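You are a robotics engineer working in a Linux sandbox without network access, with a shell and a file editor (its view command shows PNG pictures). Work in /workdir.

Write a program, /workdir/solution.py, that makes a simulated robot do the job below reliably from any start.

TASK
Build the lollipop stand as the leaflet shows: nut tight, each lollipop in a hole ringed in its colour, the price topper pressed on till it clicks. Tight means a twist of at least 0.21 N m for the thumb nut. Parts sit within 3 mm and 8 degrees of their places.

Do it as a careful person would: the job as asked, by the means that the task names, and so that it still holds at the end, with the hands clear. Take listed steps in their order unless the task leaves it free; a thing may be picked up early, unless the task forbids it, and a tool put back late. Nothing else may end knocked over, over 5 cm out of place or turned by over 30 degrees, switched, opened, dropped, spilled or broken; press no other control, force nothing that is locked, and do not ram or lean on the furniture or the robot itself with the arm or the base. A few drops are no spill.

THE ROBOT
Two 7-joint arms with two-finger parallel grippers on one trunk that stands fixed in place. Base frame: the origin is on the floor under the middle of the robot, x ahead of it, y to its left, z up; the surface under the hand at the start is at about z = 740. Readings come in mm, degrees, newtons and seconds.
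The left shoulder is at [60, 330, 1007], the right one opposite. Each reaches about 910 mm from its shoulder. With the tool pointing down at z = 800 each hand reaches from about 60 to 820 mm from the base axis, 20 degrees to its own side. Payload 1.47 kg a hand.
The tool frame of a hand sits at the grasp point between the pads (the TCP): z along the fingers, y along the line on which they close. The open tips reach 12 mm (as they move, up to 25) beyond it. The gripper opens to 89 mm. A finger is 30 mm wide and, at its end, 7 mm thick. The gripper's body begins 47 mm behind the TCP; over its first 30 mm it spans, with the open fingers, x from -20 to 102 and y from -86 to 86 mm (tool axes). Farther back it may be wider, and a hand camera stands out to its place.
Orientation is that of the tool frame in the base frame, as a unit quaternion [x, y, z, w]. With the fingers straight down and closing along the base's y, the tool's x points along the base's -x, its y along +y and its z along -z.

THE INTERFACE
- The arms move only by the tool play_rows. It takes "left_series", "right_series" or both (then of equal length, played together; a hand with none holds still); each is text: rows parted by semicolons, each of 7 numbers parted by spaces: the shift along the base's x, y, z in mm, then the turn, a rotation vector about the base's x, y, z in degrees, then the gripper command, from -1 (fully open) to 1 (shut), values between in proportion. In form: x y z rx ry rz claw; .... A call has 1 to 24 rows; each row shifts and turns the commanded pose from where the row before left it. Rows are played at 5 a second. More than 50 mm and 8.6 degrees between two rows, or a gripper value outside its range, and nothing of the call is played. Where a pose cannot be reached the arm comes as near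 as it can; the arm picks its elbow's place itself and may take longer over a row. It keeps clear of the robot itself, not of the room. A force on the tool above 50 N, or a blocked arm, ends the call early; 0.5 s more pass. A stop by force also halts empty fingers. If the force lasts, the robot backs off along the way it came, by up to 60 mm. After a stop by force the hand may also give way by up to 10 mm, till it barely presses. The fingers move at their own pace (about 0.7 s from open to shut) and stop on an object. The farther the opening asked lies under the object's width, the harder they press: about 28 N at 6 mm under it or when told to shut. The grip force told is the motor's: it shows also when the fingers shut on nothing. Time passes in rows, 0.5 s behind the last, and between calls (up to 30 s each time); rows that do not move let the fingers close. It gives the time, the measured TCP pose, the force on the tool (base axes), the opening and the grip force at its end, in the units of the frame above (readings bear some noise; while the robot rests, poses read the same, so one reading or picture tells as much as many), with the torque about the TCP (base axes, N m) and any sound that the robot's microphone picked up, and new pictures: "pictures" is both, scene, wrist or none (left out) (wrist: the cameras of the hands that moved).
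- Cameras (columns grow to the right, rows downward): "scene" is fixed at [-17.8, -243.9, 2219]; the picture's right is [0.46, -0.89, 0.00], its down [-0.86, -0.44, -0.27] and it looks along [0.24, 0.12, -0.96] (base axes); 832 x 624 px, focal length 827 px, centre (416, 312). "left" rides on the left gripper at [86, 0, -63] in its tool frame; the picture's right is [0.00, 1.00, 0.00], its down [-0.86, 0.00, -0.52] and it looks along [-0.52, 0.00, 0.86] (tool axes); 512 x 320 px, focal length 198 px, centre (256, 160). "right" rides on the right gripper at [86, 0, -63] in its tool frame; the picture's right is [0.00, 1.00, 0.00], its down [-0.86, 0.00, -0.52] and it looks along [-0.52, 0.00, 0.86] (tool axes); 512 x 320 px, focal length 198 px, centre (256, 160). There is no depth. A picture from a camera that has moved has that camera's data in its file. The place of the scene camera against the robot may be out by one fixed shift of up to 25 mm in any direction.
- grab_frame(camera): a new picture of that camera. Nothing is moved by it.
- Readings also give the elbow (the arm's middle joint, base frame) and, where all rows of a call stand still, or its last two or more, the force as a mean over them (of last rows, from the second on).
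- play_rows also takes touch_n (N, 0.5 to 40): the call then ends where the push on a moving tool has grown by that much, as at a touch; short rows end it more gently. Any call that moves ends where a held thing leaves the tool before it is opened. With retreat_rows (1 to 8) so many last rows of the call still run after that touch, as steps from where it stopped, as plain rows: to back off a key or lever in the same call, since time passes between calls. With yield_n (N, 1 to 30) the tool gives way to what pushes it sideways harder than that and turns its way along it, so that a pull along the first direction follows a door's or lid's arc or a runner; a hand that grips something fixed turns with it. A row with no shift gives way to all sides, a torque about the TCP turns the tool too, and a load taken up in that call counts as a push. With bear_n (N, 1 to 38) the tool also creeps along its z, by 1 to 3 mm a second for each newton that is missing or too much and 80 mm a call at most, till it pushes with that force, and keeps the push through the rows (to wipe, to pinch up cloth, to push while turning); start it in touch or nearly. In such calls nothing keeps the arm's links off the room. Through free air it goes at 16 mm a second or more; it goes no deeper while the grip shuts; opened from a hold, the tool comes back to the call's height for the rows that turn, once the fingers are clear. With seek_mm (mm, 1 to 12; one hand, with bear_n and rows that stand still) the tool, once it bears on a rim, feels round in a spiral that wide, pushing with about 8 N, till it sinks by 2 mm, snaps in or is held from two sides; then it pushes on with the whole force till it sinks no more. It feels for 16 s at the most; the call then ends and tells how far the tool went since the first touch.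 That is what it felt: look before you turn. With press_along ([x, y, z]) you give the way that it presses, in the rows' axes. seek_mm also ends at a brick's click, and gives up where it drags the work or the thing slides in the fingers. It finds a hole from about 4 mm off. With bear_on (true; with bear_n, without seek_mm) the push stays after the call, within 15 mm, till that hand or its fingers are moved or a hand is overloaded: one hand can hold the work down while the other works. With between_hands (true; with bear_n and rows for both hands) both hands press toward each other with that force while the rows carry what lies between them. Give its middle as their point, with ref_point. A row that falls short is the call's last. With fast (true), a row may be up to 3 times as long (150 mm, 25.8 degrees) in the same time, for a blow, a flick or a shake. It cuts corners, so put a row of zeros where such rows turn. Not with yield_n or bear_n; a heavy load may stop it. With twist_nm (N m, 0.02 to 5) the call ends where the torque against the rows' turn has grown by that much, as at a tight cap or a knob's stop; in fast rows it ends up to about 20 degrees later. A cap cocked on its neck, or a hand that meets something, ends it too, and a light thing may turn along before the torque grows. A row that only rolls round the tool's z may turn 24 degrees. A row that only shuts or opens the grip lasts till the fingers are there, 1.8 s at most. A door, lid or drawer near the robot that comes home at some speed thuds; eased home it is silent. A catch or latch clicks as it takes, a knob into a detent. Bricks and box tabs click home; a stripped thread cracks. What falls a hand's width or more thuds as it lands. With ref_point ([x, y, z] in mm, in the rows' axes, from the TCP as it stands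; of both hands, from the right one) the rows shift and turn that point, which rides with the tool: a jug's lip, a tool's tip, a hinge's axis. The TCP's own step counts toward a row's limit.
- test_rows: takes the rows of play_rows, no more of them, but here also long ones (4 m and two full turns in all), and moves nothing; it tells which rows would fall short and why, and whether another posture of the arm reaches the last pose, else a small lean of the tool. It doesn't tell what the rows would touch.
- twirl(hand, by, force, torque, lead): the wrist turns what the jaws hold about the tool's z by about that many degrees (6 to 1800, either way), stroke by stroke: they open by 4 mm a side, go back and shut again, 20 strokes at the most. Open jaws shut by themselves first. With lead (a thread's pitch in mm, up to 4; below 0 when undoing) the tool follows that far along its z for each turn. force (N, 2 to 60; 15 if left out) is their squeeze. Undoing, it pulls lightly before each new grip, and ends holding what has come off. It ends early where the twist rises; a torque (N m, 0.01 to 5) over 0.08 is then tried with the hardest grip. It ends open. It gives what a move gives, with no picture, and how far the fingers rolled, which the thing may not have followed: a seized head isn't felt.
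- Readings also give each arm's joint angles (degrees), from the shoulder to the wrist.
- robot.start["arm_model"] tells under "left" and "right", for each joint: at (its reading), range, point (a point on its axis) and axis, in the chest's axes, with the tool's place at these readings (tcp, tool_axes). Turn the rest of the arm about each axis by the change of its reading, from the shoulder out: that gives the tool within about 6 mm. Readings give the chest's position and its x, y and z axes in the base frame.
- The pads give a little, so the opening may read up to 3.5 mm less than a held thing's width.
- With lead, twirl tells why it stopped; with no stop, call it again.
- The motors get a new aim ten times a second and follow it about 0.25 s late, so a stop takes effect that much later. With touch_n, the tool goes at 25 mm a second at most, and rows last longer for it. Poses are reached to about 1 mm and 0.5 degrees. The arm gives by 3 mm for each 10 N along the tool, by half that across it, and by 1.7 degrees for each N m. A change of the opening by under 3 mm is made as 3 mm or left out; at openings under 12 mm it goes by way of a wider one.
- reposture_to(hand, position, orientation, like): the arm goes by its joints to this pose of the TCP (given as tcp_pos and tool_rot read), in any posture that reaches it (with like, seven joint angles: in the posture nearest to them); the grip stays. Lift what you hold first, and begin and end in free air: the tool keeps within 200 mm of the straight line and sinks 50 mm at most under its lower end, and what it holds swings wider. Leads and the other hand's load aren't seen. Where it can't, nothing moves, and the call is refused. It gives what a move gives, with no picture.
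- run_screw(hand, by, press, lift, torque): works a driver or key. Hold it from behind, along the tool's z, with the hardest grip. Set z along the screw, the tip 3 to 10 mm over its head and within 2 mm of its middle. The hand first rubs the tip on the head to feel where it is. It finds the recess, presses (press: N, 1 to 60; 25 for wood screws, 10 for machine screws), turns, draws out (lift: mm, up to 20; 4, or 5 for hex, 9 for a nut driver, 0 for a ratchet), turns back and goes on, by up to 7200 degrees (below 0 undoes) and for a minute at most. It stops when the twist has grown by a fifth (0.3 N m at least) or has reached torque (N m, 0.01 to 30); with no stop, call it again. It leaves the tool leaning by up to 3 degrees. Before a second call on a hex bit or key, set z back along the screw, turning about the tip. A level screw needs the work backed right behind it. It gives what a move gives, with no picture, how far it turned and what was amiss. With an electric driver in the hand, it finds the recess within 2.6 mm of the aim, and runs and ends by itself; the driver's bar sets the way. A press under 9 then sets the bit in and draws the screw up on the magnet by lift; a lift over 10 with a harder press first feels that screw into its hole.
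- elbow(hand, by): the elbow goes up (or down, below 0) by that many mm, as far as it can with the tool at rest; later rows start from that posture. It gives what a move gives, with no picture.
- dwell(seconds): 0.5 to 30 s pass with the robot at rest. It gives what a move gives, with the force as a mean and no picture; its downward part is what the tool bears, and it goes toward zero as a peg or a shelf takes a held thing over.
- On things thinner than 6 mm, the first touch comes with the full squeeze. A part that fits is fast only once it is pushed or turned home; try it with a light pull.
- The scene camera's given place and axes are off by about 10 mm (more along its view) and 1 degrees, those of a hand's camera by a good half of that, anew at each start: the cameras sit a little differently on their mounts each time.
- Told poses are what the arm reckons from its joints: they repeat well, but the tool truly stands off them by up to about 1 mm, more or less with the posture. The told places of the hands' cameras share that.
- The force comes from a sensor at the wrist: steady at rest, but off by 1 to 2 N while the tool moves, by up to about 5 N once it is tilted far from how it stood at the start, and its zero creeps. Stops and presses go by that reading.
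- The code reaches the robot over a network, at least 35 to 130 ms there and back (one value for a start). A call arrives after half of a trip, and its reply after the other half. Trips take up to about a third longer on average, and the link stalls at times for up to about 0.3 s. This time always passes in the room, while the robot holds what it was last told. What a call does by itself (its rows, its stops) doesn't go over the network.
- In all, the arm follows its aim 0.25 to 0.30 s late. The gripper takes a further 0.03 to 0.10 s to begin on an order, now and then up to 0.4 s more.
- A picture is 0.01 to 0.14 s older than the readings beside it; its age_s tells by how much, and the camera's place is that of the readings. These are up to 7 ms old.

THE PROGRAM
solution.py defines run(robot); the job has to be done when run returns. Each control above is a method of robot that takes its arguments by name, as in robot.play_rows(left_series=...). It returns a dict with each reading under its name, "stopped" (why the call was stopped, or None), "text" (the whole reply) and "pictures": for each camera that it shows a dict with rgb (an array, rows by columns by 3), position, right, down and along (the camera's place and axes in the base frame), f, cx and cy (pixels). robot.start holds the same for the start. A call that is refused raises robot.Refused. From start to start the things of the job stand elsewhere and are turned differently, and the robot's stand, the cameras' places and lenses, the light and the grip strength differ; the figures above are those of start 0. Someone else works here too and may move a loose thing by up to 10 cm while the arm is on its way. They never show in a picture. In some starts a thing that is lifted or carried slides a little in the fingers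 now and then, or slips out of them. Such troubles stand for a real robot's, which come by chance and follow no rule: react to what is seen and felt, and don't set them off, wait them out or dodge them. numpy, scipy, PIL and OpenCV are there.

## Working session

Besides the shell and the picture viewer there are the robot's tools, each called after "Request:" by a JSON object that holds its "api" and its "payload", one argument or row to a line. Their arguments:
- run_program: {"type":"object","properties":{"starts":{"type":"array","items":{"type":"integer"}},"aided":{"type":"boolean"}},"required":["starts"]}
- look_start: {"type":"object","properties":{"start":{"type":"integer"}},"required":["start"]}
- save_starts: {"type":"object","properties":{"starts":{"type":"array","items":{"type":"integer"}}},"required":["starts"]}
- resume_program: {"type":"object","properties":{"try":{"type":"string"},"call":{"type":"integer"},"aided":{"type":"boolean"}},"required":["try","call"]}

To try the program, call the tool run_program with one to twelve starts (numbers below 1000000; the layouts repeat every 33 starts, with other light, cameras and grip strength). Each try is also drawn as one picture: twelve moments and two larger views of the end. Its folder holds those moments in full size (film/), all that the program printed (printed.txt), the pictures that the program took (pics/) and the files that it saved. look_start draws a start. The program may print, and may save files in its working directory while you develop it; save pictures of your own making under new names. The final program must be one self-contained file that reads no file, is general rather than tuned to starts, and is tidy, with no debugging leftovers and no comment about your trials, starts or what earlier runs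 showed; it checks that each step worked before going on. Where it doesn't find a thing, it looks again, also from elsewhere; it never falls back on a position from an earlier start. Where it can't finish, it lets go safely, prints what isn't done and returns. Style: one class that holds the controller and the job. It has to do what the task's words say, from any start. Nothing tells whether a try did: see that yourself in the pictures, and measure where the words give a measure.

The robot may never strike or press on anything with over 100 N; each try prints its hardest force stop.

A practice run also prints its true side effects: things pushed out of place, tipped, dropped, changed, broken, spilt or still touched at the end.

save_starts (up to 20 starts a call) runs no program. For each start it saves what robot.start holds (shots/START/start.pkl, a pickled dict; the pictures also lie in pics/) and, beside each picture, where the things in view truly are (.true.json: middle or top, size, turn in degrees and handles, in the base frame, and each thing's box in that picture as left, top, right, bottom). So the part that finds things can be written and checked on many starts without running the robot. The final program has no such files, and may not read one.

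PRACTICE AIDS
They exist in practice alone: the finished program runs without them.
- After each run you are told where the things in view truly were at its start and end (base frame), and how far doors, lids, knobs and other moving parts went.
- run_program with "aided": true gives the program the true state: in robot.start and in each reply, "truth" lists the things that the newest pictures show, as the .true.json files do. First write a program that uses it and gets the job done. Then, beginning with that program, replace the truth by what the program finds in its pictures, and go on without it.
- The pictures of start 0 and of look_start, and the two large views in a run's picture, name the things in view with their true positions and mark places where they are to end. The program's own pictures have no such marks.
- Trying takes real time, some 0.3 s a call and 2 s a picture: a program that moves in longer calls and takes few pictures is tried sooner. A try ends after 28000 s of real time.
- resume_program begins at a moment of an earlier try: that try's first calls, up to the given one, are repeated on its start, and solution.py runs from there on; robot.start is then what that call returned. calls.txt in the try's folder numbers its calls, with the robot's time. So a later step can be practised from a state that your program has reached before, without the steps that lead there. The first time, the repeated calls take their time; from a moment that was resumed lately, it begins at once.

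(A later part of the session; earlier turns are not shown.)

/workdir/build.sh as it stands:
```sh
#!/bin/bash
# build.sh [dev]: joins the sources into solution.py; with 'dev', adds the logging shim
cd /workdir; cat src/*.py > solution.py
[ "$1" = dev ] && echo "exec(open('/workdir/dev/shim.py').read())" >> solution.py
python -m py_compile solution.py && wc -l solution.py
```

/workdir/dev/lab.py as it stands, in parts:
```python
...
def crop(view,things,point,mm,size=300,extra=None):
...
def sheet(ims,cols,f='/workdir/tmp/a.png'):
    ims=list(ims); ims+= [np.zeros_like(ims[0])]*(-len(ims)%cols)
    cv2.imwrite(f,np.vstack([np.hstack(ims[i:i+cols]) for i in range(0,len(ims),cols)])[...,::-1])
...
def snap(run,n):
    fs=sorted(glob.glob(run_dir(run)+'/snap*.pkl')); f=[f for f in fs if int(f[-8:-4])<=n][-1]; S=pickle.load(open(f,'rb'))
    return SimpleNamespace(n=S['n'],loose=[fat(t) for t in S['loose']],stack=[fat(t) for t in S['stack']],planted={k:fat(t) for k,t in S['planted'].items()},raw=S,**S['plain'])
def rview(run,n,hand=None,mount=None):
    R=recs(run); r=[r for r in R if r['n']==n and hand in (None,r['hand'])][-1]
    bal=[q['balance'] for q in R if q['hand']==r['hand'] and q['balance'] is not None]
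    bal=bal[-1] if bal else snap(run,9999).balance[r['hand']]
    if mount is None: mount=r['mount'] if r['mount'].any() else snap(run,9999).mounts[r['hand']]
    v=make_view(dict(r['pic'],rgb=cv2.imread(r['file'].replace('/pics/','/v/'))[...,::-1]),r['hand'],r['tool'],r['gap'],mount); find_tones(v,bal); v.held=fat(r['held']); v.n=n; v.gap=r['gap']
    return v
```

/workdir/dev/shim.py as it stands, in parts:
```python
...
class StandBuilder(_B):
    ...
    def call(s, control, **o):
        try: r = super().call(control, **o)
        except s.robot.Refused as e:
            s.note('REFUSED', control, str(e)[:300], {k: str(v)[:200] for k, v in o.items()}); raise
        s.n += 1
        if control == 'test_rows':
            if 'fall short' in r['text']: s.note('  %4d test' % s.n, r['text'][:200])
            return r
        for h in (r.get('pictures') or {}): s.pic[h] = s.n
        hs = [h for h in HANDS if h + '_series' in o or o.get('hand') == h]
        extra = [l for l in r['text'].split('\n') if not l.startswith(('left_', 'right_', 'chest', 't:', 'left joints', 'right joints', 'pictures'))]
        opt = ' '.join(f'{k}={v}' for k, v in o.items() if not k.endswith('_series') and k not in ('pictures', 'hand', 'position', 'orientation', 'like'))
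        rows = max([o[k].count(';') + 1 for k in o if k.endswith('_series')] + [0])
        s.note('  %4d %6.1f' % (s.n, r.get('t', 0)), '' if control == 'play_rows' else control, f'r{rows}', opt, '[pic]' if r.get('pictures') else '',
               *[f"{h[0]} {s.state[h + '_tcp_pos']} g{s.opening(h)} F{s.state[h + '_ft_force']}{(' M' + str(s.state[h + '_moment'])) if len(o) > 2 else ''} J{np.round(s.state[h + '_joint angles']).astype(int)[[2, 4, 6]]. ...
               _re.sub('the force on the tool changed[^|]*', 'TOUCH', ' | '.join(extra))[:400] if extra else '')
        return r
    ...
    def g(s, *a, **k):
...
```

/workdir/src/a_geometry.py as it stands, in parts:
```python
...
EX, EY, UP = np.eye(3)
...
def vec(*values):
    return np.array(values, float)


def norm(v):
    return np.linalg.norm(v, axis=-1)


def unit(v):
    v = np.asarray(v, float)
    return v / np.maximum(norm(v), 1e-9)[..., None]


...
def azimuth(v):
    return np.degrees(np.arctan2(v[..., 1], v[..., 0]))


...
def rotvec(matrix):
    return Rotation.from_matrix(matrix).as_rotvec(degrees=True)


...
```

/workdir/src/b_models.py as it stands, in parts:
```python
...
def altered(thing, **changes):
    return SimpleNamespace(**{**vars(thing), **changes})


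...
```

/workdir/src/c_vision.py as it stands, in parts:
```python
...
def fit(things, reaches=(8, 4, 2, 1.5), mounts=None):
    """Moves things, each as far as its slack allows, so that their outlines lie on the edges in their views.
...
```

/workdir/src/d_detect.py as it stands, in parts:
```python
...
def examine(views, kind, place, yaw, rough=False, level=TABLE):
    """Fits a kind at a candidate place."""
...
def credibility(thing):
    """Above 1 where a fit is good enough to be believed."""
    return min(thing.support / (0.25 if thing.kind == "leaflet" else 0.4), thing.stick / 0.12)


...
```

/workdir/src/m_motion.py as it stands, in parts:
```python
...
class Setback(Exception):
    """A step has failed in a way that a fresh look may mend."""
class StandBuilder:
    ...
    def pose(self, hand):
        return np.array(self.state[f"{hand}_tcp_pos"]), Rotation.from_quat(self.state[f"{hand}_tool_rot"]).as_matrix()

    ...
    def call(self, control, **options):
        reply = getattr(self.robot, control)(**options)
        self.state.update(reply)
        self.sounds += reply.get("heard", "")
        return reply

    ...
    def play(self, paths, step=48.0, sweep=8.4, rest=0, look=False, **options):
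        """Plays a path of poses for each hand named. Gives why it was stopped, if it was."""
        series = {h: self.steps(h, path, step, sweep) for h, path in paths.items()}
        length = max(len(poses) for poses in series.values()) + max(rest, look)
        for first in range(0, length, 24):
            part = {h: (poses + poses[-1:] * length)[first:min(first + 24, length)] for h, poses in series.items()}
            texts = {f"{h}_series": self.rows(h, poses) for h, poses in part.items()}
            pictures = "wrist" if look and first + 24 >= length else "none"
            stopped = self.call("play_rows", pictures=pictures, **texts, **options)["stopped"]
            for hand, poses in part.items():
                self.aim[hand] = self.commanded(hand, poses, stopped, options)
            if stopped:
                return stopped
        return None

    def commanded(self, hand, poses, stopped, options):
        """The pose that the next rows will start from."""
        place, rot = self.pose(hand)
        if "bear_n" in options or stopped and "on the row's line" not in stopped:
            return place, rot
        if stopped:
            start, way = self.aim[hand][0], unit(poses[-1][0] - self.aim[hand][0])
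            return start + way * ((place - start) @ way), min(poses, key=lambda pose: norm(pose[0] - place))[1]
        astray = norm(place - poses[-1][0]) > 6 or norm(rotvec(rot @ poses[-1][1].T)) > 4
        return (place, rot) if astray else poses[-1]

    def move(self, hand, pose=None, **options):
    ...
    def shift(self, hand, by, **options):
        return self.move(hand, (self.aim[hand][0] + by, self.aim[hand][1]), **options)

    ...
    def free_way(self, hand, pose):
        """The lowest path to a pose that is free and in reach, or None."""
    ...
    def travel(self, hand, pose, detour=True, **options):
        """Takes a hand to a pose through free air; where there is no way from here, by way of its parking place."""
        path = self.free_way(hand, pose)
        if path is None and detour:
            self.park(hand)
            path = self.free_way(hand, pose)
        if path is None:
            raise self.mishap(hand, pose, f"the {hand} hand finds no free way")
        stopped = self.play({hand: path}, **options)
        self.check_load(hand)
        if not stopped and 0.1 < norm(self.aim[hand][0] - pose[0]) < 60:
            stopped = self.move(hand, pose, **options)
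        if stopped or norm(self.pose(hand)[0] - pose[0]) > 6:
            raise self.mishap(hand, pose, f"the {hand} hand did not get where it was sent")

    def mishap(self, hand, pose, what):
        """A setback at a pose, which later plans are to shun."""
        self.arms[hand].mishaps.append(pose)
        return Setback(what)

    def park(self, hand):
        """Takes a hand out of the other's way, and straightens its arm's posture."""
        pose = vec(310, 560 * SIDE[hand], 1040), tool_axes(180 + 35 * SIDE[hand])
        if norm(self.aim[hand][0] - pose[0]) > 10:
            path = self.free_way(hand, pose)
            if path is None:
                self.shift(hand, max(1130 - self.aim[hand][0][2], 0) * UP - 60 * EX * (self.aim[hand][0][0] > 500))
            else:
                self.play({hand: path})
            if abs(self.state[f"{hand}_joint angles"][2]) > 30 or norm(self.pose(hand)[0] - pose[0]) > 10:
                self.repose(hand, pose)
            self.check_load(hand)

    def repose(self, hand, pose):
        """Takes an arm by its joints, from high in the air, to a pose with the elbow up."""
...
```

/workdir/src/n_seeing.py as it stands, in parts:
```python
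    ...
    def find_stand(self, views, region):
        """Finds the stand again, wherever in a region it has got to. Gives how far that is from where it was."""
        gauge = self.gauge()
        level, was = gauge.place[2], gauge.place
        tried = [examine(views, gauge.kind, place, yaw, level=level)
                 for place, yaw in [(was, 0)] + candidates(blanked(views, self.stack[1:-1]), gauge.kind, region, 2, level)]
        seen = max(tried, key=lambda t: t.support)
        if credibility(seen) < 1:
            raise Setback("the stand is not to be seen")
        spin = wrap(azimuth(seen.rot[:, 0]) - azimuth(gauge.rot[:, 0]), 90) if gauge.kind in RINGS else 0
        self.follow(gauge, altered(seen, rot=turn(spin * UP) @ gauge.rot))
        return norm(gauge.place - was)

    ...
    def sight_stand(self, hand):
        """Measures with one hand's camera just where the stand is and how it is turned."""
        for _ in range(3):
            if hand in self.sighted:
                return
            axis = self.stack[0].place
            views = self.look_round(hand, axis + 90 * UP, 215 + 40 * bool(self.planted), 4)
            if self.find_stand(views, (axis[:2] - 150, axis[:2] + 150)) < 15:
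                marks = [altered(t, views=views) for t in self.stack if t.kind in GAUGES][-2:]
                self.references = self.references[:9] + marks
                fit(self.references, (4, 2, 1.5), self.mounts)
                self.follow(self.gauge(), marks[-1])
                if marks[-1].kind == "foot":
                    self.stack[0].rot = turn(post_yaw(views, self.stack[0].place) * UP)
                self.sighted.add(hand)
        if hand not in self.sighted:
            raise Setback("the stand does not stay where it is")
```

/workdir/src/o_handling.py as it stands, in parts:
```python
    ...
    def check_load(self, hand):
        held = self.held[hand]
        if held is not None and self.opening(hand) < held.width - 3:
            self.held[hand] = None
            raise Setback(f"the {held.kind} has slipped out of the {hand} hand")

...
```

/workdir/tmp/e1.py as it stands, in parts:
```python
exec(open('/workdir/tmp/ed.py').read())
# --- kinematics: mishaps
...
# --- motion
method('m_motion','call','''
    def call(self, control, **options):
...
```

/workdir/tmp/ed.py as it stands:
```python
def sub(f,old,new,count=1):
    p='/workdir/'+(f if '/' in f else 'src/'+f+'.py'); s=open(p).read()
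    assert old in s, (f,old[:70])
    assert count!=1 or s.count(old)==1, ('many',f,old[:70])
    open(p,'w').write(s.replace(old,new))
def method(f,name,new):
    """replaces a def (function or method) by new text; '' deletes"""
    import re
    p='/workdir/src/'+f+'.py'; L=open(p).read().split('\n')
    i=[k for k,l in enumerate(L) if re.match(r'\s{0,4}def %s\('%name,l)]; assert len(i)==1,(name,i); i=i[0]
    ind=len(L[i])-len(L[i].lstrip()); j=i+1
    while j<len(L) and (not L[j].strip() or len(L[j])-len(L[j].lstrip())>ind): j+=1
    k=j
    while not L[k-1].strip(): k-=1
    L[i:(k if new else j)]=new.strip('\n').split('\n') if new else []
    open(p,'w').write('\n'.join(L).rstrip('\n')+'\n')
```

```bash
cd /workdir; python - <<'E'
exec(open('/workdir/tmp/ed.py').read())
sub('m_motion','''self.sounds += reply.get("heard", "")''','''self.sounds += "".join(line for line in reply["text"].split("\\n") if line.startswith("heard"))''')
E
cat > tmp/ins.py <<'E'
import sys,re,glob
for run in sys.argv[1:]:
  for d in sorted(glob.glob(f'/workdir/runs/{run}*')):
    L=open(d+'/log.txt').read().split('\n'); out=[]
    for i,l in enumerate(L):
        if l.startswith('# plant'): out.append('\n'+l[8:])
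        elif l.startswith('# crown'): out.append('\ncrown')
        elif '=> aim_stick' in l: out.append(' tip'+re.sub(' +',' ',re.search(r'tip (\[.*?\])',l).group(1))+'h'+re.search(r'head \[.*?([-\d.]+) *\]',l).group(1))
        elif 'touch_n=2 ' in l or 'touch_n=4 ' in l and 'touch_n=2 ' in L[i-1]:
            m=re.search(r'^ *(\d+).*? ([lr]) \[.*?, .*?, (.*?)\] g(\S+) F(\[.*?\])',l)
            if 'TOUCH' in l or 'touch_n=4' in l: out.append(f' |{m[1]}{m[2]} z{m[3]}'+('T' if 'TOUCH' in l else '')+('!' if 'touch_n=2' in l else ''))
        if 'heard' in l: out.append(' HEARD'+l.split('heard')[1][:20]+'@'+l.split()[0])
        if 'SETBACK' in l: out.append(' '+l[:70])
    print(d[14:],''.join(out))
E
./build.sh dev
```

```text
1912 solution.py
```

Request:
{"api": "run_program", "payload": {
  "starts": [44,45,38]
}}

```text
start 44: the program ran to its end; ended at 893 s after 414 calls; force stops 0; side effects: none; picture: runs/022_start44/film.png
truly, at the start (base frame, mm): stand foot middle [434.0, 199.0, 828.0], turned -138.0 degrees; large tier middle [498.0, 527.0, 761.0], turned 24.0 degrees; small tier middle [271.0, 452.0, 759.0], turned 68.0 degrees; spacer middle [555.0, 702.0, 751.0], turned -98.0 degrees; spacer middle [570.0, 327.0, 751.0], turned 79.0 degrees; collar middle [606.0, 140.0, 744.0], turned -176.0 degrees; red lollipop middle [576.0, -329.0, 748.0], turned -163.0 degrees; red lollipop middle [685.0, -159.0, 748.0], turned -129.0 degrees; red lollipop middle [565.0, -272.0, 748.0], turned 134.0 degrees; red lollipop middle [396.0, -291.0, 748.0], turned -100.0 degrees; green lollipop middle [333.0, -298.0, 748.0], turned -123.0 degrees; green lollipop middle [401.0, 85.0, 748.0], turned -82.0 degrees; green lollipop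 middle [435.0, -307.0, 748.0], turned -68.0 degrees; green lollipop middle [507.0, -281.0, 748.0], turned -49.0 degrees; yellow lollipop middle [564.0, 64.0, 748.0], turned 13.0 degrees; yellow lollipop middle [628.0, -270.0, 748.0], turned -75.0 degrees
truly, at the end (base frame, mm): stand foot middle [434.0, 199.0, 828.0], turned -138.0 degrees; large tier middle [434.0, 199.0, 799.0], turned 40.0 degrees; small tier middle [434.0, 199.0, 861.0], turned 41.0 degrees; collar middle [433.0, 200.0, 884.0], turned -176.0 degrees; red lollipop middle [483.0, 141.0, 829.0], turned 43.0 degrees; red lollipop middle [492.0, 249.0, 829.0], turned 135.0 degrees; red lollipop middle [377.0, 147.0, 829.0], turned -124.0 degrees; red lollipop middle [385.0, -80.0, 748.0], turned -64.0 degrees; green lollipop middle [333.0, -298.0, 748.0], turned -123.0 degrees; green lollipop middle [401.0, 85.0, 748.0], turned -82.0 degrees; yellow lollipop middle [564.0, 64.0, 748.0], turned 13.0 degrees; yellow lollipop middle [336.0, -42.0, 748.0], turned 151.0 degrees; yellow lollipop middle [637.0, 48.0, 748.0], turned 8.0 degrees; thumb nut middle [434.0, 199.0, 896.0], turned 132.0 degrees; price topper middle [603.0, 218.0, 748.0], turned 141.0 degrees; peg block middle [480.0, -30.0, 751.0], turned -90.0 degrees
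[276 sight_stand] Setback: the stand is not to be seen.
[298 sight_stand] Setback: the stand is not to be seen.
[322 sight_stand] Setback: the stand is not to be seen.
[344 sight_stand] Setback: the stand is not to be seen.
[368 sight_stand] Setback: the stand is not to be seen.
[390 sight_stand] Setback: the stand is not to be seen.
[414 sight_stand] Setback: the stand is not to be seen.
^^^^^^^^^^^^^^^
  File "solution.py", line 1892, in persist
    step(*arguments)
    ~~~~^^^^^^^^^^^^
  File "<string>", line 78, in g
  File "solution.py", line 1748, in plant
    hand, hole, pose = self.fetch(colour, lambda: {hole: self.hole_place(hole) + seated for hole in self.holes(colour)})
                       ~~~~~~~~~~^^^^^^^^^^^^^^^^^^^^^^^^^^^^^^^^^^^^^^^^^^^^^^^^^^^^^^^^^^^^^^^^^^^^^^^^^^^^^^^^^^^^^^^
  File "solution.py", line 1737, in fetch
    self.sight_stand(OTHER[grasp.hand])
    ~~~~~~~~~~~~~~~~^^^^^^^^^^^^^^^^^^^
  File "<string>", line 78, in g
  File "solution.py", line 1416, in sight_stand
    if self.find_stand(views, (axis[:2] - 150, axis[:2] + 150)) < 15:
       ~~~~~~~~~~~~~~~^^^^^^^^^^^^^^^^^^^^^^^^^^^^^^^^^^^^^^^^^
  File "solution.py", line 1347, in find_stand
    raise Setback("the stand is not to be seen")
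<run_path>.Setback: the stand is not to be seen

calls 414 t 893.1 cpu 79 stack 7 planted 3 tight True clicked False

start 45: the program ran to its end; ended at 92 s after 42 calls; force stops 0; side effects: none; picture: runs/022_start45/film.png
truly, at the start (base frame, mm): stand foot middle [569.0, 62.0, 828.0], turned -76.0 degrees; large tier middle [574.0, 278.0, 761.0], turned 88.0 degrees; small tier middle [767.0, 401.0, 759.0], turned -133.0 degrees; spacer middle [644.0, 469.0, 751.0], turned -43.0 degrees; spacer middle [674.0, 548.0, 751.0], turned -91.0 degrees; collar middle [362.0, 70.0, 744.0], turned -150.0 degrees; red lollipop middle [556.0, -446.0, 750.0], turned -11.0 degrees; red lollipop middle [405.0, -68.0, 748.0], turned 166.0 degrees; red lollipop middle [405.0, -150.0, 748.0], turned -19.0 degrees; red lollipop middle [613.0, -192.0, 748.0], turned 73.0 degrees; green lollipop middle [415.0, -481.0, 748.0], turned 171.0 degrees; green lollipop middle [593.0, -34.0, 754.0], turned 1.0 degrees; green lollipop middle [511.0, -83.0, 748.0], turned -174.0 degrees; green lollipop middle [643.0, -252.0, 748.0], turned -109.0 degrees; yellow lollipop middle [675.0, -138.0, 748.0], turned 25.0 degrees; yellow lollipop middle [590.0, -116.0, 748.0], turned 134.0 degrees
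truly, at the end (base frame, mm): stand foot middle [569.0, 62.0, 828.0], turned -76.0 degrees; large tier middle [574.0, 278.0, 761.0], turned 88.0 degrees; small tier middle [767.0, 401.0, 759.0], turned -133.0 degrees; spacer middle [568.0, 62.0, 767.0], turned -44.0 degrees; spacer middle [674.0, 548.0, 751.0], turned -91.0 degrees; collar middle [362.0, 70.0, 744.0], turned -150.0 degrees; red lollipop middle [556.0, -446.0, 750.0], turned -11.0 degrees; red lollipop middle [405.0, -68.0, 748.0], turned 166.0 degrees; red lollipop middle [405.0, -150.0, 748.0], turned -19.0 degrees; red lollipop middle [613.0, -192.0, 748.0], turned 73.0 degrees; green lollipop middle [415.0, -481.0, 748.0], turned 171.0 degrees; green lollipop middle [593.0, -34.0, 754.0], turned 1.0 degrees; green lollipop middle [511.0, -83.0, 748.0], turned -174.0 degrees; green lollipop middle [643.0, -252.0, 748.0], turned -109.0 degrees; yellow lollipop middle [675.0, -138.0, 748.0], turned 25.0 degrees; yellow lollipop middle [590.0, -116.0, 748.0], turned 134.0 degrees

    ~~~~~~~~~^^^^^^^^^^^^^^
  File "<string>", line 78, in g
  File "solution.py", line 1445, in pick
    self.travel(hand, raised(grasp.pose, HOVER), look=True)
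    ~~~~~~~~~~~^^^^^^^^^^^^^^^^^^^^^^^^^^^^^^^^^^^^^^^^^^^^
  File "solution.py", line 1270, in travel
    stopped = self.play({hand: path}, **options)
  File "solution.py", line 1164, in play
    stopped = self.call("play_rows", pictures=pictures, **texts, **options)["stopped"]
              ~~~~~~~~~^^^^^^^^^^^^^^^^^^^^^^^^^^^^^^^^^^^^^^^^^^^^^^^^^^^^
  File "<string>", line 36, in call
  File "solution.py", line 1136, in call
    reply = getattr(self.robot, control)(**options)
           ~~~~~~~~~~~~^^
Refused: row 1 steps farther than a row can; nothing moved

calls 41 t 91.7 cpu 17 stack 2 planted 0 tight False clicked False

start 38: the program ran to its end; ended at 1131 s after 619 calls; force stops 0; side effects: none; picture: runs/022_start38/film.png
truly, at the start (base frame, mm): stand foot middle [531.0, 128.0, 828.0], turned -179.0 degrees; large tier middle [475.0, 319.0, 761.0], turned -85.0 degrees; small tier middle [297.0, 431.0, 759.0], turned -96.0 degrees; spacer middle [677.0, 431.0, 751.0], turned -90.0 degrees; spacer middle [612.0, 259.0, 751.0], turned -24.0 degrees; collar middle [315.0, 310.0, 744.0], turned -60.0 degrees; red lollipop middle [220.0, -200.0, 742.0], turned 78.0 degrees; red lollipop middle [296.0, -167.0, 748.0], turned 34.0 degrees; red lollipop middle [405.0, 52.0, 748.0], turned -16.0 degrees; red lollipop middle [652.0, -369.0, 748.0], turned -168.0 degrees; green lollipop middle [486.0, -376.0, 748.0], turned 90.0 degrees; green lollipop middle [702.0, -145.0, 748.0], turned -65.0 degrees; green lollipop middle [244.0, -271.0, 748.0], turned -23.0 degrees; green lollipop middle [594.0, -389.0, 759.0], turned 8.0 degrees; yellow lollipop middle [613.0, -152.0, 748.0], turned 9.0 degrees; yellow lollipop middle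 [383.0, -191.0, 748.0], turned 55.0 degrees
truly, at the end (base frame, mm): large tier middle [530.0, 128.0, 799.0], turned -89.0 degrees; small tier middle [530.0, 127.0, 861.0], turned -89.0 degrees; collar middle [530.0, 128.0, 884.0], turned -60.0 degrees; red lollipop middle [529.0, 205.0, 829.0], turned -162.0 degrees; red lollipop middle [453.0, 127.0, 829.0], turned -111.0 degrees; red lollipop middle [533.0, 50.0, 829.0], turned -11.0 degrees; red lollipop middle [607.0, 129.0, 829.0], turned 89.0 degrees; green lollipop middle [586.0, 73.0, 829.0], turned 46.0 degrees; green lollipop middle [474.0, 186.0, 829.0], turned -145.0 degrees; green lollipop middle [477.0, 72.0, 829.0], turned -43.0 degrees; yellow lollipop middle [501.0, 159.0, 893.0], turned -30.0 degrees; yellow lollipop middle [498.0, 99.0, 893.0], turned 46.0 degrees; yellow lollipop middle [558.0, 159.0, 893.0], turned 30.0 degrees; yellow lollipop middle [559.0, 101.0, 893.0], turned 42.0 degrees; thumb nut middle [531.0, 128.0, 896.0], turned 137.0 degrees; price topper middle [531.0, 128.0, 957.0], turned -179.0 degrees
calls 619 t 1131.0 cpu 56 stack 8 planted 12 tight True clicked True
```

```bash
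cd /workdir; python tmp/ins.py 022_start38 022_start44; grep -n "REFUSED" -B6 runs/022_start45/log.txt | cut -c1-420 | head -12; grep -n "SETBACK" -B14 runs/022_start44/log.txt | cut -c1-200 | head -22
```

```text
022_start38 
red @157 tip[ -3.8 -0.4 100.1]h17.7 |186l z884.7T
red @188 tip[-3.9 -0.7 99.5]h17.1 |221l z884.0T
red @223 tip[-3.5 0.4 98.3]h15.8 |251r z879.2T
red @253 tip[-16.4 -0.2 97.8]h17.1 |303r z883.4T
green @305 tip[ 1.9 0.1 98.8]h16.3 |340r z879.6T
green @342 tip[-2.5 0.4 99.4]h16.9 |369l z883.3T
green @371 tip[-1.4 0.5 98.7]h16.2 |405l z881.4T
green @407 tip[ 3.3 0.1 98.9]h16.4 |439l z880.5T
yellow @441 tip[-2.9 0.3 97.7]h15.3 |474l z951.8T! tip[-1.4 0.2 98. ]h15.5 |481l z945.0T
yellow @483 tip[-0.5 0.5 97.4]h15. |511r z943.3T
yellow @513 tip[-1.6 -0.4 97.9]h15.4 |545r z943.9T
yellow @547 tip[-2.5 -0.3 97.5]h15.1 |579l z944.7T
crown HEARD: snap@614
022_start44 
red @139 tip[ -2.6 -0.2 100.8]h18.3 |170l z884.7T
red @172 tip[-3.2 -0.9 98.8]h16.4 |204l z883.3T
red @206 tip[-1.9 -0.6 97.8]h15.3 |251l z878.7T
red @253 !! SETBACK the stand is not to be seen
red @287 !! SETBACK the stand is not to be seen
red @310 !! SETBACK the stand is not to be seen
red @333 !! SETBACK the stand is not to be seen
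red @356 !! SETBACK the stand is not to be seen
red @379 !! SETBACK the stand is not to be seen
red @402 !! SETBACK the stand is not to be seen
66-# thread large tier 38 (30,34) @38
67-## sight_stand left @38
68-   => sight_stand foot[569.3  61.7 740. ] yaw15.0 s0.95 foot[569.3  61.7 740. ] yaw15.0 s0.95 [ -3.4  -3.1 -13.9  -0.5  -0.6  -0.1] cpu0.0
69-## relocate green[593.8 -69.2 752.5] az90 el-7 s0.74 (left,right) @38
70-### pick green[593.8 -69.2 752.5] az90 el-7 s0.74 grasp(left [593.8 -26.6 766.5] lean[0. 0. 0.] yaw90 o26 w4.0 c0.7) @38
71-    41   91.7  r24   l [590.4, -21.8, 989.9] g25.9 F[-0.1, -0.1, 0.6] J[-91, -65, -24] e1137 left hand out of reach, approached as far as the arm can: row 23 (row 23: joint 1 at its end (1 is at the shoulder); short by 4.0 mm and 6.0 degrees)
72:REFUSED play_rows row 1 steps farther than a row can; nothing moved {'pictures': 'wrist', 'left_series': '3.4190 -4.7673 -74.1500 1.2161 -0.0811 -6.3235 0.4144; 0.0000 0.0000 -37.1250 0.0000 -0.0000 -0.0000 0.4144; 0.0000 0.0000 -37.1250 0.0000 -0.0000 -0.0000 0.4144; 0.0000 0.0000 0.0000 0.0000 0.0000 0.'}
339-   => pick ['red[ 3.4 -0.  19.7] az16 el-22 s0.83'] cpu0.2
340-### lay_down right (left,right) @262
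341-   264  561.7  r5   r [357.7, -92.2, 846.5] g24.8 F[-0.2, -1.9, 0.4] J[54, -18, 15] e1254 
342-   265  562.8  r3   r [357.9, -92.8, 785.6] g24.8 F[-0.5, -2.1, 0.6] J[49, -24, 18] e1231 
343-   266  564.9  r7 touch_n=2.5  r [357.8, -93.0, 770.9] g24.8 F[-0.5, -2.1, 1.5] M[0.29, -0.1, -0.09] J[48, -26, 19] e1223 stopped in row 7 (right hand): TOUCH
344-   267  565.8  r1   r [357.8, -93.0, 770.9] g43.2 F[-0.3, -1.9, 0.9] J[48, -26, 19] e1223 
345-   268  567.0  r3   r [357.8, -93.0, 845.6] g43.2 F[-0.5, -2.3, 0.6] J[53, -18, 14] e1256 
346-   => lay_down [] cpu0.1
347-   => relocate [] cpu1.1
348-## sight_stand right @268
349-   270  571.9  r18  [pic] r [390.1, 231.9, 987.2] g88.4 F[0.0, 0.1, 0.1] J[65, -47, -91] e1164 
350-   272  574.7  r10  [pic] r [399.3, 240.6, 986.2] g88.4 F[0.5, -0.1, -0.3] J[55, -41, -26] e1158 
351-   274  577.4  r10  [pic] r [485.0, 201.7, 987.2] g88.4 F[0.4, -0.4, -0.2] J[41, -34, 30] e1129 
352-   276  579.8  r9  [pic] r [460.0, 154.6, 987.1] g88.4 F[0.2, 0.3, -0.3] J[43, -26, 94] e1211 
353:!! SETBACK the stand is not to be seen
--
375-      green[ 481.3 -303.2  752.5] az41 el-7 s0.68 st0.36
376-      green[367.4  80.2 752.5] az7 el-7 s0.60 st0.29
377-      yellow[641.4  13.8 752.5] az98 el-7 s0.78 st0.41
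378-      yellow[571.2  30.  752.5] az103 el-7 s0.77 st0.39
379-      yellow[353.6 -12.3 752.5] az-120 el-7 s0.76 st0.35
380-      yellow[ 595.1 -279.   752.5] az15 el-7 s0.72 st0.39 cpu6.4
```

View /workdir/runs/022_start38/film.png

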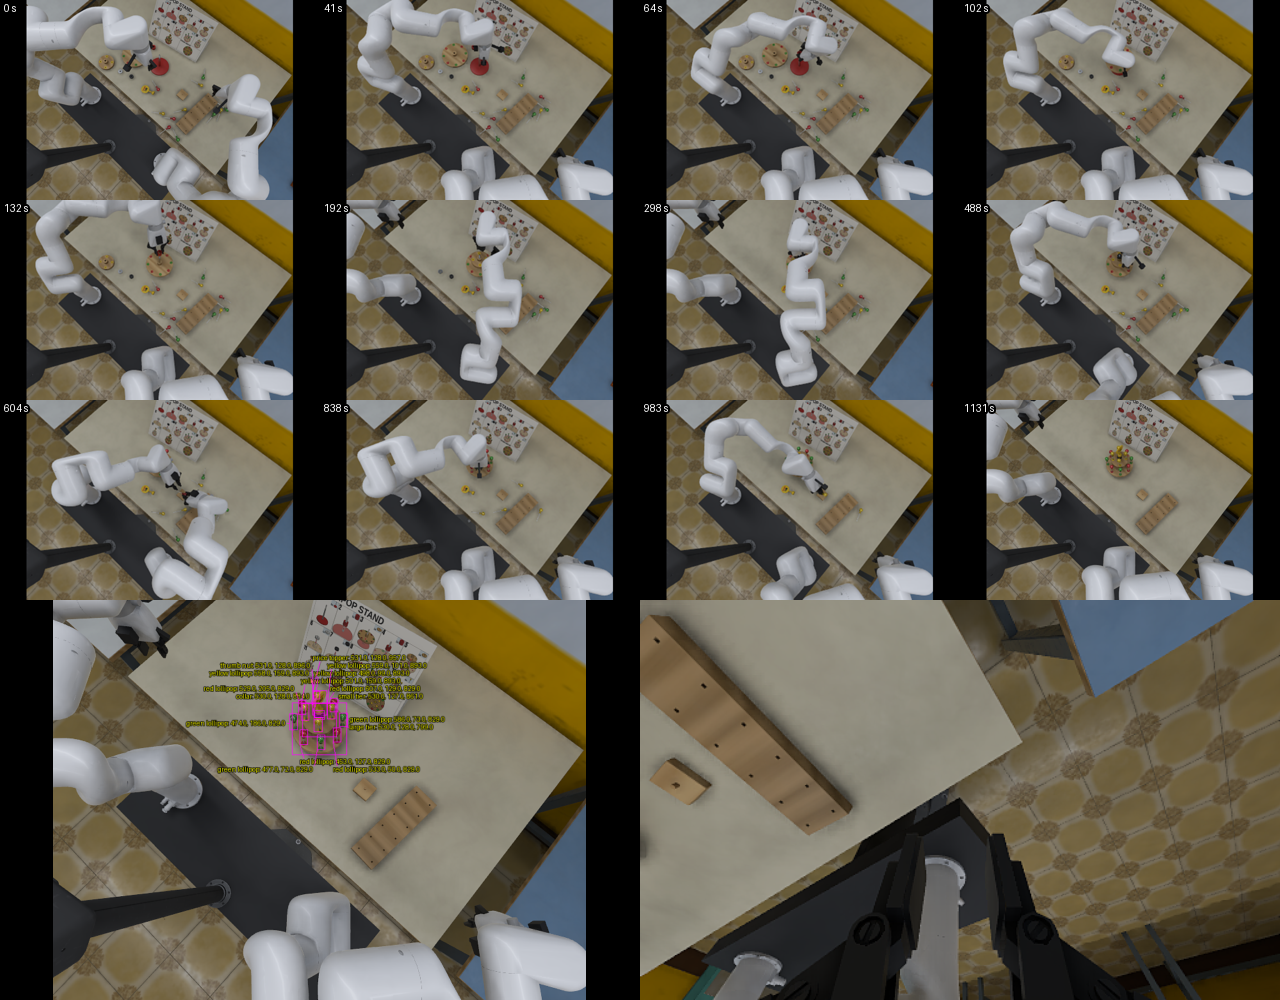

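```bash
cd /workdir; grep -n "mounts\|sight_stand foot" runs/022_start44/log.txt | cut -c1-260 | sed -n '1,3p;8,12p'; cat > tmp/t4.py <<'E'
exec(open('/workdir/dev/lab.py').read())
S=snap('022_start44',253); V=[rview('022_start44',n,'right') for n in (270,272,274,276)]
g=S.stack[4]; print(g.kind,g.place,azimuth(g.rot[:,0]),S.mounts)
t=examine(V,g.kind,g.place,0,level=g.place[2]); print(t.place,azimuth(t.rot[:,0]),t.support,t.sighted)
for v in V:
    u=fit([altered(g,views=[v])]); print(u.place,azimuth(u.rot[:,0]),u.support)
sheet([crop(v,[t],g.place+16*UP,100,450) for v in V],4)
E
python tmp/t4.py
```

```text
9:   => survey missing [] mounts {'left': array([-6.1,  5.7,  8.3, -0.2,  0.5,  0.8]), 'right': array([-0.4,  4.9,  3.5,  0.3, -0.5, -0.5])}
41:   => sight_stand foot[433.4 199.3 740. ] yaw40.8 s0.97 foot[433.4 199.3 740. ] yaw40.8 s0.97 [-6.   4.1  7.5 -0.4  0.4  0.8] cpu0.5
69:   => sight_stand foot[433.4 199.3 740. ] yaw40.8 s0.97 foot[433.4 199.3 740. ] yaw40.8 s0.97 [-6.   4.1  7.5 -0.4  0.4  0.8] cpu0.0
366:   => survey missing [] mounts {'left': array([-6. ,  4.1,  7.5, -0.4,  0.4,  0.8]), 'right': array([-0.4,  5. ,  3.5,  0.3, -0.5, -0.5])}
403:   => survey missing [] mounts {'left': array([-6. ,  4.1,  7.5, -0.4,  0.4,  0.8]), 'right': array([-0.4,  5. ,  3.5,  0.3, -0.5, -0.5])}
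440:   => survey missing [] mounts {'left': array([-6. ,  4.1,  7.5, -0.4,  0.4,  0.8]), 'right': array([-0.4,  5. ,  3.5,  0.3, -0.5, -0.5])}
477:   => survey missing [] mounts {'left': array([-6. ,  4.1,  7.5, -0.4,  0.4,  0.8]), 'right': array([-0.4,  5. ,  3.5,  0.3, -0.5, -0.5])}
514:   => survey missing [] mounts {'left': array([-6. ,  4.1,  7.5, -0.4,  0.4,  0.8]), 'right': array([-0.4,  5. ,  3.5,  0.3, -0.5, -0.5])}
small tier [433.35 199.25 841.99] 40.86283044818397 {'left': array([-6.02,  4.05,  7.53, -0.44,  0.44,  0.82]), 'right': array([-0.36,  5.  ,  3.47,  0.28, -0.52, -0.52])}
[432.73 197.95 842.  ] 40.16737956173774 0.35096153846153844 624
[435.24 199.2  841.99] 40.760058111390634 0.5256410256410257
[435.   195.89 841.99] 40.398336403140995 0.532051282051282
[432.1  197.58 841.99] 40.66990535081715 0.5641025641025641
[432.   199.92 841.99] 40.83005594368497 0.5576923076923077
```

View /workdir/tmp/a.png

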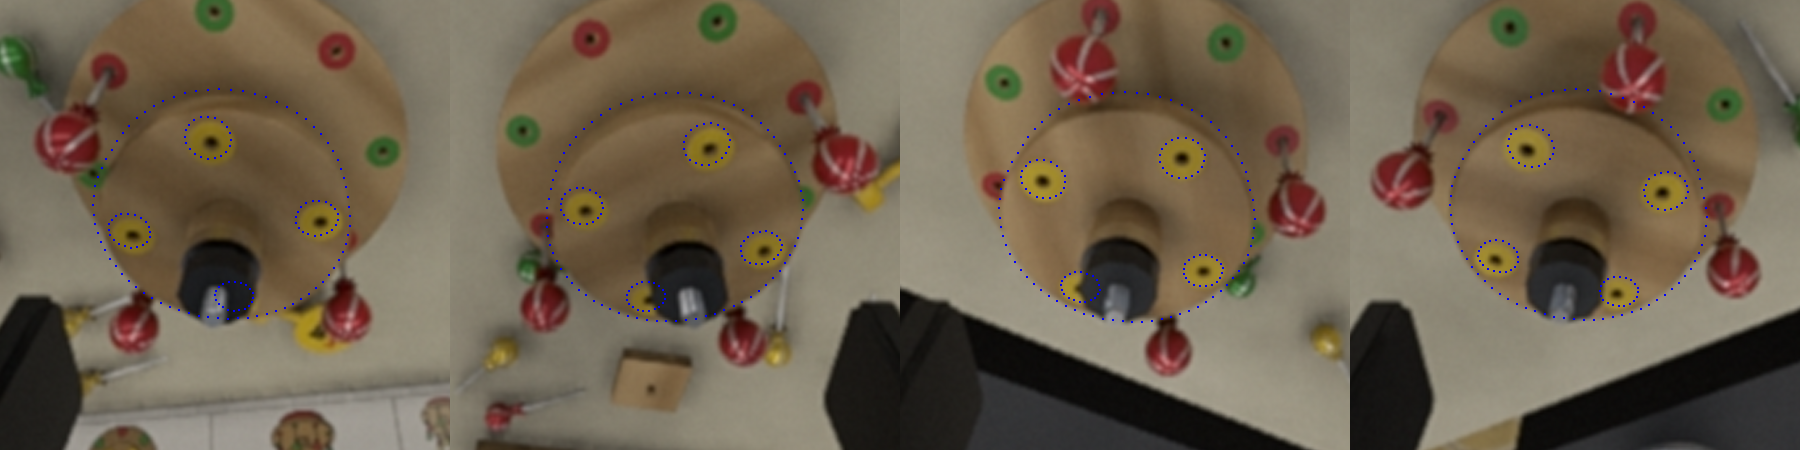

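```bash
cd /workdir; cat > tmp/e2.py <<'E'
exec(open('/workdir/tmp/ed.py').read())
sub('n_seeing','if credibility(seen) < 1:','if credibility(seen) < 0.5:')
sub('n_seeing','''                self.references = self.references[:9] + marks
                fit(self.references, (4, 2, 1.5), self.mounts)
''','''                fit(self.references + marks, (5, 3, 2, 1.5), self.mounts)
                if credibility(marks[-1]) < 0.8:
                    raise Setback("the stand is not to be seen")
                self.references = self.references[:9] + marks
''')
sub('m_motion','''            if stopped:
                return stopped
        return None
''','''            if stopped or any(norm(self.aim[h][0] - poses[-1][0]) > 1 for h, poses in part.items()):
                break
        return stopped
''')
sub('m_motion','''        astray = norm(place - poses[-1][0]) > 6 or norm(rotvec(rot @ poses[-1][1].T)) > 4
        return (place, rot) if astray else poses[-1]
''','''        return (place, rot) if "out of reach" in self.state["text"] or not self.stands_at(hand, poses[-1]) else poses[-1]

    def stands_at(self, hand, pose):
        place, rot = self.pose(hand)
        return norm(place - pose[0]) < 6 and norm(rotvec(rot @ pose[1].T)) < 4
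''')
method('m_motion','travel','''
    def travel(self, hand, pose, **options):
        """Takes a hand to a pose through free air; where its arm cannot get there from here, by way of its parking place."""
        for detour in (self.swivel(hand) > 70 and self.held[hand] is None, True):
            if detour:
                self.park(hand)
            path = self.free_way(hand, pose)
            if path is not None:
                stopped = self.play({hand: path}, **options)
                self.check_load(hand)
                if stopped:
                    raise self.mishap(hand, pose, f"the {hand} hand met something on its way")
                if self.stands_at(hand, pose):
                    return
        raise self.mishap(hand, pose, f"the {hand} hand finds no way to where it is needed")

    def swivel(self, hand):
        return abs(self.state[f"{hand}_joint angles"][2])
''')
sub('m_motion','''            if abs(self.state[f"{hand}_joint angles"][2]) > 30 or norm(self.pose(hand)[0] - pose[0]) > 10:
                self.repose(hand, pose)
            self.check_load(hand)
''','''        if self.swivel(hand) > 30 or not self.stands_at(hand, pose):
            self.repose(hand, pose)
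        self.check_load(hand)
''')
sub('m_motion','''            path = self.free_way(hand, pose)
            if path is None:
                self.shift(hand, max(1130 - self.aim[hand][0][2], 0) * UP - 60 * EX * (self.aim[hand][0][0] > 500))
            else:
                self.play({hand: path})
''','''            path = self.free_way(hand, pose)
            if path is not None:
                self.play({hand: path})
            if not self.stands_at(hand, pose):
                inward = (self.arms[hand].points[0] - self.aim[hand][0]) * vec(1, 1, 0)
                self.shift(hand, max(1120 - self.aim[hand][0][2], 0) * UP + unit(inward) * max(norm(inward) - 480, 0))
''')
sub('dev/shim.py',"""J{np.round(s.state[h + '_joint angles']).astype(int)[[2, 4, 6]].tolist()}""","""J{np.round(s.state[h + '_joint angles']).astype(int).tolist()}""".replace('.tolist()}','.tolist()}'))
sub('dev/shim.py',"""e{s.state[h + '_elbow'][2]:.0f}" for h in hs]""","""e{s.state[h + '_elbow'][2]:.0f}".replace(', ', ',') for h in hs]""")
E
python tmp/e2.py; sed -i 's/\\\[.\*?, .\*?, (.\*?)\\\]/\\[.*?,.*?,(.*?)\\]/' tmp/ins.py; grep -n "m=re.search" tmp/ins.py; grep -h "out of reach" runs/022*/log.txt | cut -c1-250; grep -c "test left\|test right" runs/022*/log.txt;  grep -h "test left\|test right" runs/022*/log.txt | sed 's/.*(row [0-9]*: //; s/;.*//' | sort | uniq -c; ./build.sh dev
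```

```text
10:            m=re.search(r'^ *(\d+).*? ([lr]) \[.*?,.*?,(.*?)\] g(\S+) F(\[.*?\])',l)
    41   91.7  r24   l [590.4, -21.8, 989.9] g25.9 F[-0.1, -0.1, 0.6] J[-91, -65, -24] e1137 left hand out of reach, approached as far as the arm can: row 23 (row 23: joint 1 at its end (1 is at the shoulder); short by 4.0 mm and 6.0 degrees)
runs/022_start38/log.txt:17
runs/022_start44/log.txt:0
runs/022_start45/log.txt:0
     17 the arm is stretched
1921 solution.py
```

Request:
{"api": "run_program", "payload": {
  "starts": [45,46,47,48]
}}

```text
start 45: the program ran to its end; ended at 1361 s after 734 calls; force stops 0; side effects: none; picture: runs/023_start45/film.png
truly, at the start (base frame, mm): stand foot middle [569.0, 62.0, 828.0], turned -76.0 degrees; large tier middle [574.0, 278.0, 761.0], turned 88.0 degrees; small tier middle [767.0, 401.0, 759.0], turned -133.0 degrees; spacer middle [644.0, 469.0, 751.0], turned -43.0 degrees; spacer middle [674.0, 548.0, 751.0], turned -91.0 degrees; collar middle [362.0, 70.0, 744.0], turned -150.0 degrees; red lollipop middle [556.0, -446.0, 750.0], turned -11.0 degrees; red lollipop middle [405.0, -68.0, 748.0], turned 166.0 degrees; red lollipop middle [405.0, -150.0, 748.0], turned -19.0 degrees; red lollipop middle [613.0, -192.0, 748.0], turned 73.0 degrees; green lollipop middle [415.0, -481.0, 748.0], turned 171.0 degrees; green lollipop middle [593.0, -34.0, 754.0], turned 1.0 degrees; green lollipop middle [511.0, -83.0, 748.0], turned -174.0 degrees; green lollipop middle [643.0, -252.0, 748.0], turned -109.0 degrees; yellow lollipop middle [675.0, -138.0, 748.0], turned 25.0 degrees; yellow lollipop middle [590.0, -116.0, 748.0], turned 134.0 degrees
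truly, at the end (base frame, mm): large tier middle [569.0, 62.0, 799.0], turned 106.0 degrees; small tier middle [569.0, 62.0, 861.0], turned -163.0 degrees; collar middle [569.0, 61.0, 884.0], turned -150.0 degrees; red lollipop middle [589.0, -12.0, 829.0], turned 15.0 degrees; red lollipop middle [491.0, 43.0, 829.0], turned -52.0 degrees; red lollipop middle [551.0, 137.0, 829.0], turned -166.0 degrees; red lollipop middle [644.0, 87.0, 829.0], turned 105.0 degrees; green lollipop middle [532.0, -5.0, 829.0], turned -23.0 degrees; green lollipop middle [608.0, 132.0, 829.0], turned 137.0 degrees; green lollipop middle [636.0, 25.0, 829.0], turned 63.0 degrees; green lollipop middle [503.0, 100.0, 829.0], turned -119.0 degrees; yellow lollipop middle [586.0, 97.0, 893.0], turned 30.0 degrees; yellow lollipop middle [547.0, 28.0, 893.0], turned 28.0 degrees; yellow lollipop middle [605.0, 46.0, 893.0], turned -14.0 degrees; yellow lollipop middle [528.0, 80.0, 893.0], turned 44.0 degrees; thumb nut middle [569.0, 62.0, 896.0], turned -37.0 degrees
[52 pick] Setback: the green has slipped out of the left hand.
[472 aim_stick] Setback: the green lollipop sits askew in the fingers.
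[532 pick] Setback: the yellow has slipped out of the left hand.
calls 734 t 1361.0 cpu 89 stack 8 planted 12 tight True clicked True

start 46: the program ran to its end; ended at 1875 s after 1080 calls; force stops 0; side effects: none; picture: runs/023_start46/film.png
truly, at the start (base frame, mm): stand foot middle [593.0, -77.0, 828.0], turned -154.0 degrees; large tier middle [545.0, 179.0, 761.0], turned -89.0 degrees; small tier middle [794.0, 295.0, 759.0], turned -158.0 degrees; spacer middle [366.0, 239.0, 751.0], turned 57.0 degrees; spacer middle [606.0, 421.0, 751.0], turned 51.0 degrees; collar middle [435.0, 330.0, 744.0], turned 101.0 degrees; red lollipop middle [354.0, -512.0, 748.0], turned -84.0 degrees; red lollipop middle [747.0, -478.0, 748.0], turned -48.0 degrees; red lollipop middle [371.0, -309.0, 748.0], turned 138.0 degrees; red lollipop middle [615.0, -517.0, 748.0], turned 134.0 degrees; green lollipop middle [461.0, -330.0, 748.0], turned -119.0 degrees; green lollipop middle [548.0, -210.0, 748.0], turned 69.0 degrees; green lollipop middle [290.0, -369.0, 746.0], turned 103.0 degrees; green lollipop middle [423.0, -178.0, 748.0], turned 1.0 degrees; yellow lollipop middle [350.0, -95.0, 748.0], turned -82.0 degrees; yellow lollipop middle [646.0, -546.0, 748.0], turned 63.0 degrees
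truly, at the end (base frame, mm): stand foot middle [593.0, -77.0, 828.0], turned -154.0 degrees; large tier middle [593.0, -77.0, 799.0], turned -66.0 degrees; small tier middle [593.0, -77.0, 861.0], turned -66.0 degrees; collar middle [594.0, -77.0, 884.0], turned 100.0 degrees; red lollipop middle [625.0, -154.0, 829.0], turned 24.0 degrees; red lollipop middle [664.0, -48.0, 829.0], turned 114.0 degrees; red lollipop middle [518.0, -114.0, 829.0], turned -65.0 degrees; red lollipop middle [559.0, -8.0, 829.0], turned 24.0 degrees; green lollipop middle [623.0, -6.0, 829.0], turned 156.0 degrees; green lollipop middle [520.0, -53.0, 829.0], turned -131.0 degrees; green lollipop middle [669.0, -108.0, 829.0], turned 70.0 degrees; green lollipop middle [567.0, -156.0, 829.0], turned -20.0 degrees; yellow lollipop middle [580.0, -120.0, 893.0], turned 15.0 degrees; yellow lollipop middle [609.0, -42.0, 893.0], turned 160.0 degrees; yellow lollipop middle [556.0, -66.0, 893.0], turned 144.0 degrees; yellow lollipop middle [635.0, -95.0, 893.0], turned 33.0 degrees
[84 pick] Setback: the fingers did not close on the small tier.
[764 crown] Setback: the topper does not go onto the stud.
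[832 lay_down] Setback: the right hand finds no way to where it is needed.
[898 crown] Setback: the topper does not go onto the stud.
[958 crown] Setback: the topper does not go onto the stud.
[1022 crown] Setback: the topper does not go onto the stud.
calls 1080 t 1875.0 cpu 114 stack 8 planted 12 tight True clicked True

start 47: the program ran to its end; ended at 1250 s after 568 calls; force stops 0; side effects: none; picture: runs/023_start47/film.png
truly, at the start (base frame, mm): stand foot middle [488.0, 81.0, 828.0], turned -30.0 degrees; large tier middle [521.0, 403.0, 761.0], turned -92.0 degrees; small tier middle [385.0, 633.0, 759.0], turned 39.0 degrees; spacer middle [752.0, 440.0, 751.0], turned 0.0 degrees; spacer middle [306.0, 283.0, 751.0], turned 5.0 degrees; collar middle [561.0, 250.0, 744.0], turned 140.0 degrees; red lollipop middle [476.0, -335.0, 748.0], turned 174.0 degrees; red lollipop middle [323.0, -94.0, 748.0], turned -91.0 degrees; red lollipop middle [686.0, -266.0, 748.0], turned 137.0 degrees; red lollipop middle [278.0, -51.0, 748.0], turned 138.0 degrees; green lollipop middle [244.0, 46.0, 748.0], turned -10.0 degrees; green lollipop middle [379.0, -342.0, 748.0], turned -29.0 degrees; green lollipop middle [522.0, -348.0, 748.0], turned -112.0 degrees; green lollipop middle [601.0, -30.0, 748.0], turned -9.0 degrees; yellow lollipop middle [610.0, -93.0, 748.0], turned -62.0 degrees; yellow lollipop middle [647.0, -178.0, 748.0], turned -5.0 degrees
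truly, at the end (base frame, mm): stand foot middle [488.0, 81.0, 828.0], turned -30.0 degrees; large tier middle [488.0, 82.0, 799.0], turned -121.0 degrees; small tier middle [489.0, 82.0, 861.0], turned 59.0 degrees; collar middle [489.0, 82.0, 884.0], turned 140.0 degrees; red lollipop middle [422.0, 122.0, 829.0], turned 107.0 degrees; red lollipop middle [449.0, 16.0, 829.0], turned -31.0 degrees; red lollipop middle [528.0, 150.0, 829.0], turned 149.0 degrees; red lollipop middle [560.0, 39.0, 829.0], turned 60.0 degrees; green lollipop middle [564.0, 100.0, 829.0], turned 164.0 degrees; green lollipop middle [468.0, 156.0, 829.0], turned -157.0 degrees; green lollipop middle [507.0, 7.0, 829.0], turned 30.0 degrees; green lollipop middle [601.0, -30.0, 748.0], turned -9.0 degrees; yellow lollipop middle [610.0, -93.0, 748.0], turned -62.0 degrees; yellow lollipop middle [647.0, -178.0, 748.0], turned -5.0 degrees; yellow lollipop middle [442.0, -146.0, 748.0], turned 112.0 degrees; yellow lollipop middle [304.0, 19.0, 748.0], turned -62.0 degrees
[424 plant] Setback: no green is to be seen.
[447 plant] Setback: no green is to be seen.
[471 plant] Setback: no green is to be seen.
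[495 plant] Setback: no green is to be seen.
[520 plant] Setback: no green is to be seen.
[544 plant] Setback: no green is to be seen.
[568 plant] Setback: no green is to be seen.
lour), self.plant, colour)
    ~~~~~~~~~~~~^^^^^^^^^^^^^^^^^^^^^^^^^^^^^^^^^^^^^^^^^^^^^^^^^^^^
  File "solution.py", line 1901, in persist
    step(*arguments)
    ~~~~^^^^^^^^^^^^
  File "<string>", line 78, in g
  File "solution.py", line 1757, in plant
    hand, hole, pose = self.fetch(colour, lambda: {hole: self.hole_place(hole) + seated for hole in self.holes(colour)})
                       ~~~~~~~~~~^^^^^^^^^^^^^^^^^^^^^^^^^^^^^^^^^^^^^^^^^^^^^^^^^^^^^^^^^^^^^^^^^^^^^^^^^^^^^^^^^^^^^^^
  File "solution.py", line 1742, in fetch
    grasp, thing = self.plan_passing(kind, targets())
                   ~~~~~~~~~~~~~~~~~^^^^^^^^^^^^^^^^^
  File "solution.py", line 1732, in plan_passing
    best = None, self.lying(kind)[0]
                 ~~~~~~~~~~^^^^^^
  File "solution.py", line 1555, in lying
    raise Setback(f"no {kind} is to be seen")
<run_path>.Setback: no green is to be seen

calls 568 t 1250.1 cpu 125 stack 7 planted 7 tight True clicked False

start 48: the program ran to its end; ended at 1196 s after 649 calls; force stops 0; side effects: none; picture: runs/023_start48/film.png
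truly, at the start (base frame, mm): stand foot middle [497.0, -27.0, 828.0], turned -64.0 degrees; large tier middle [592.0, 197.0, 761.0], turned 97.0 degrees; small tier middle [644.0, 424.0, 759.0], turned 173.0 degrees; spacer middle [813.0, 365.0, 751.0], turned 134.0 degrees; spacer middle [387.0, 347.0, 751.0], turned -98.0 degrees; collar middle [365.0, 82.0, 744.0], turned -118.0 degrees; red lollipop middle [571.0, -449.0, 748.0], turned 49.0 degrees; red lollipop middle [391.0, -403.0, 748.0], turned -77.0 degrees; red lollipop middle [753.0, -237.0, 748.0], turned -108.0 degrees; red lollipop middle [657.0, -246.0, 748.0], turned -71.0 degrees; green lollipop middle [498.0, -425.0, 748.0], turned 28.0 degrees; green lollipop middle [702.0, -205.0, 748.0], turned -96.0 degrees; green lollipop middle [448.0, -471.0, 748.0], turned 152.0 degrees; green lollipop middle [438.0, -176.0, 748.0], turned 81.0 degrees; yellow lollipop middle [678.0, -64.0, 748.0], turned -112.0 degrees; yellow lollipop middle [510.0, -239.0, 748.0], turned 41.0 degrees
truly, at the end (base frame, mm): stand foot middle [497.0, -27.0, 828.0], turned -64.0 degrees; large tier middle [498.0, -27.0, 799.0], turned 115.0 degrees; small tier middle [498.0, -27.0, 861.0], turned -155.0 degrees; collar middle [498.0, -27.0, 884.0], turned -119.0 degrees; red lollipop middle [567.0, 7.0, 829.0], turned 108.0 degrees; red lollipop middle [461.0, 48.0, 829.0], turned -164.0 degrees; red lollipop middle [531.0, -96.0, 829.0], turned 7.0 degrees; red lollipop middle [428.0, -60.0, 829.0], turned -62.0 degrees; green lollipop middle [575.0, -56.0, 829.0], turned 59.0 degrees; green lollipop middle [523.0, 46.0, 829.0], turned 150.0 degrees; green lollipop middle [472.0, -100.0, 829.0], turned -30.0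 degrees; green lollipop middle [426.0, 1.0, 829.0], turned -116.0 degrees; yellow lollipop middle [539.0, -39.0, 893.0], turned -43.0 degrees; yellow lollipop middle [462.0, -11.0, 893.0], turned -47.0 degrees; yellow lollipop middle [485.0, -64.0, 893.0], turned -46.0 degrees; yellow lollipop middle [509.0, 13.0, 893.0], turned 60.0 degrees
calls 649 t 1196.4 cpu 65 stack 8 planted 12 tight True clicked True
```

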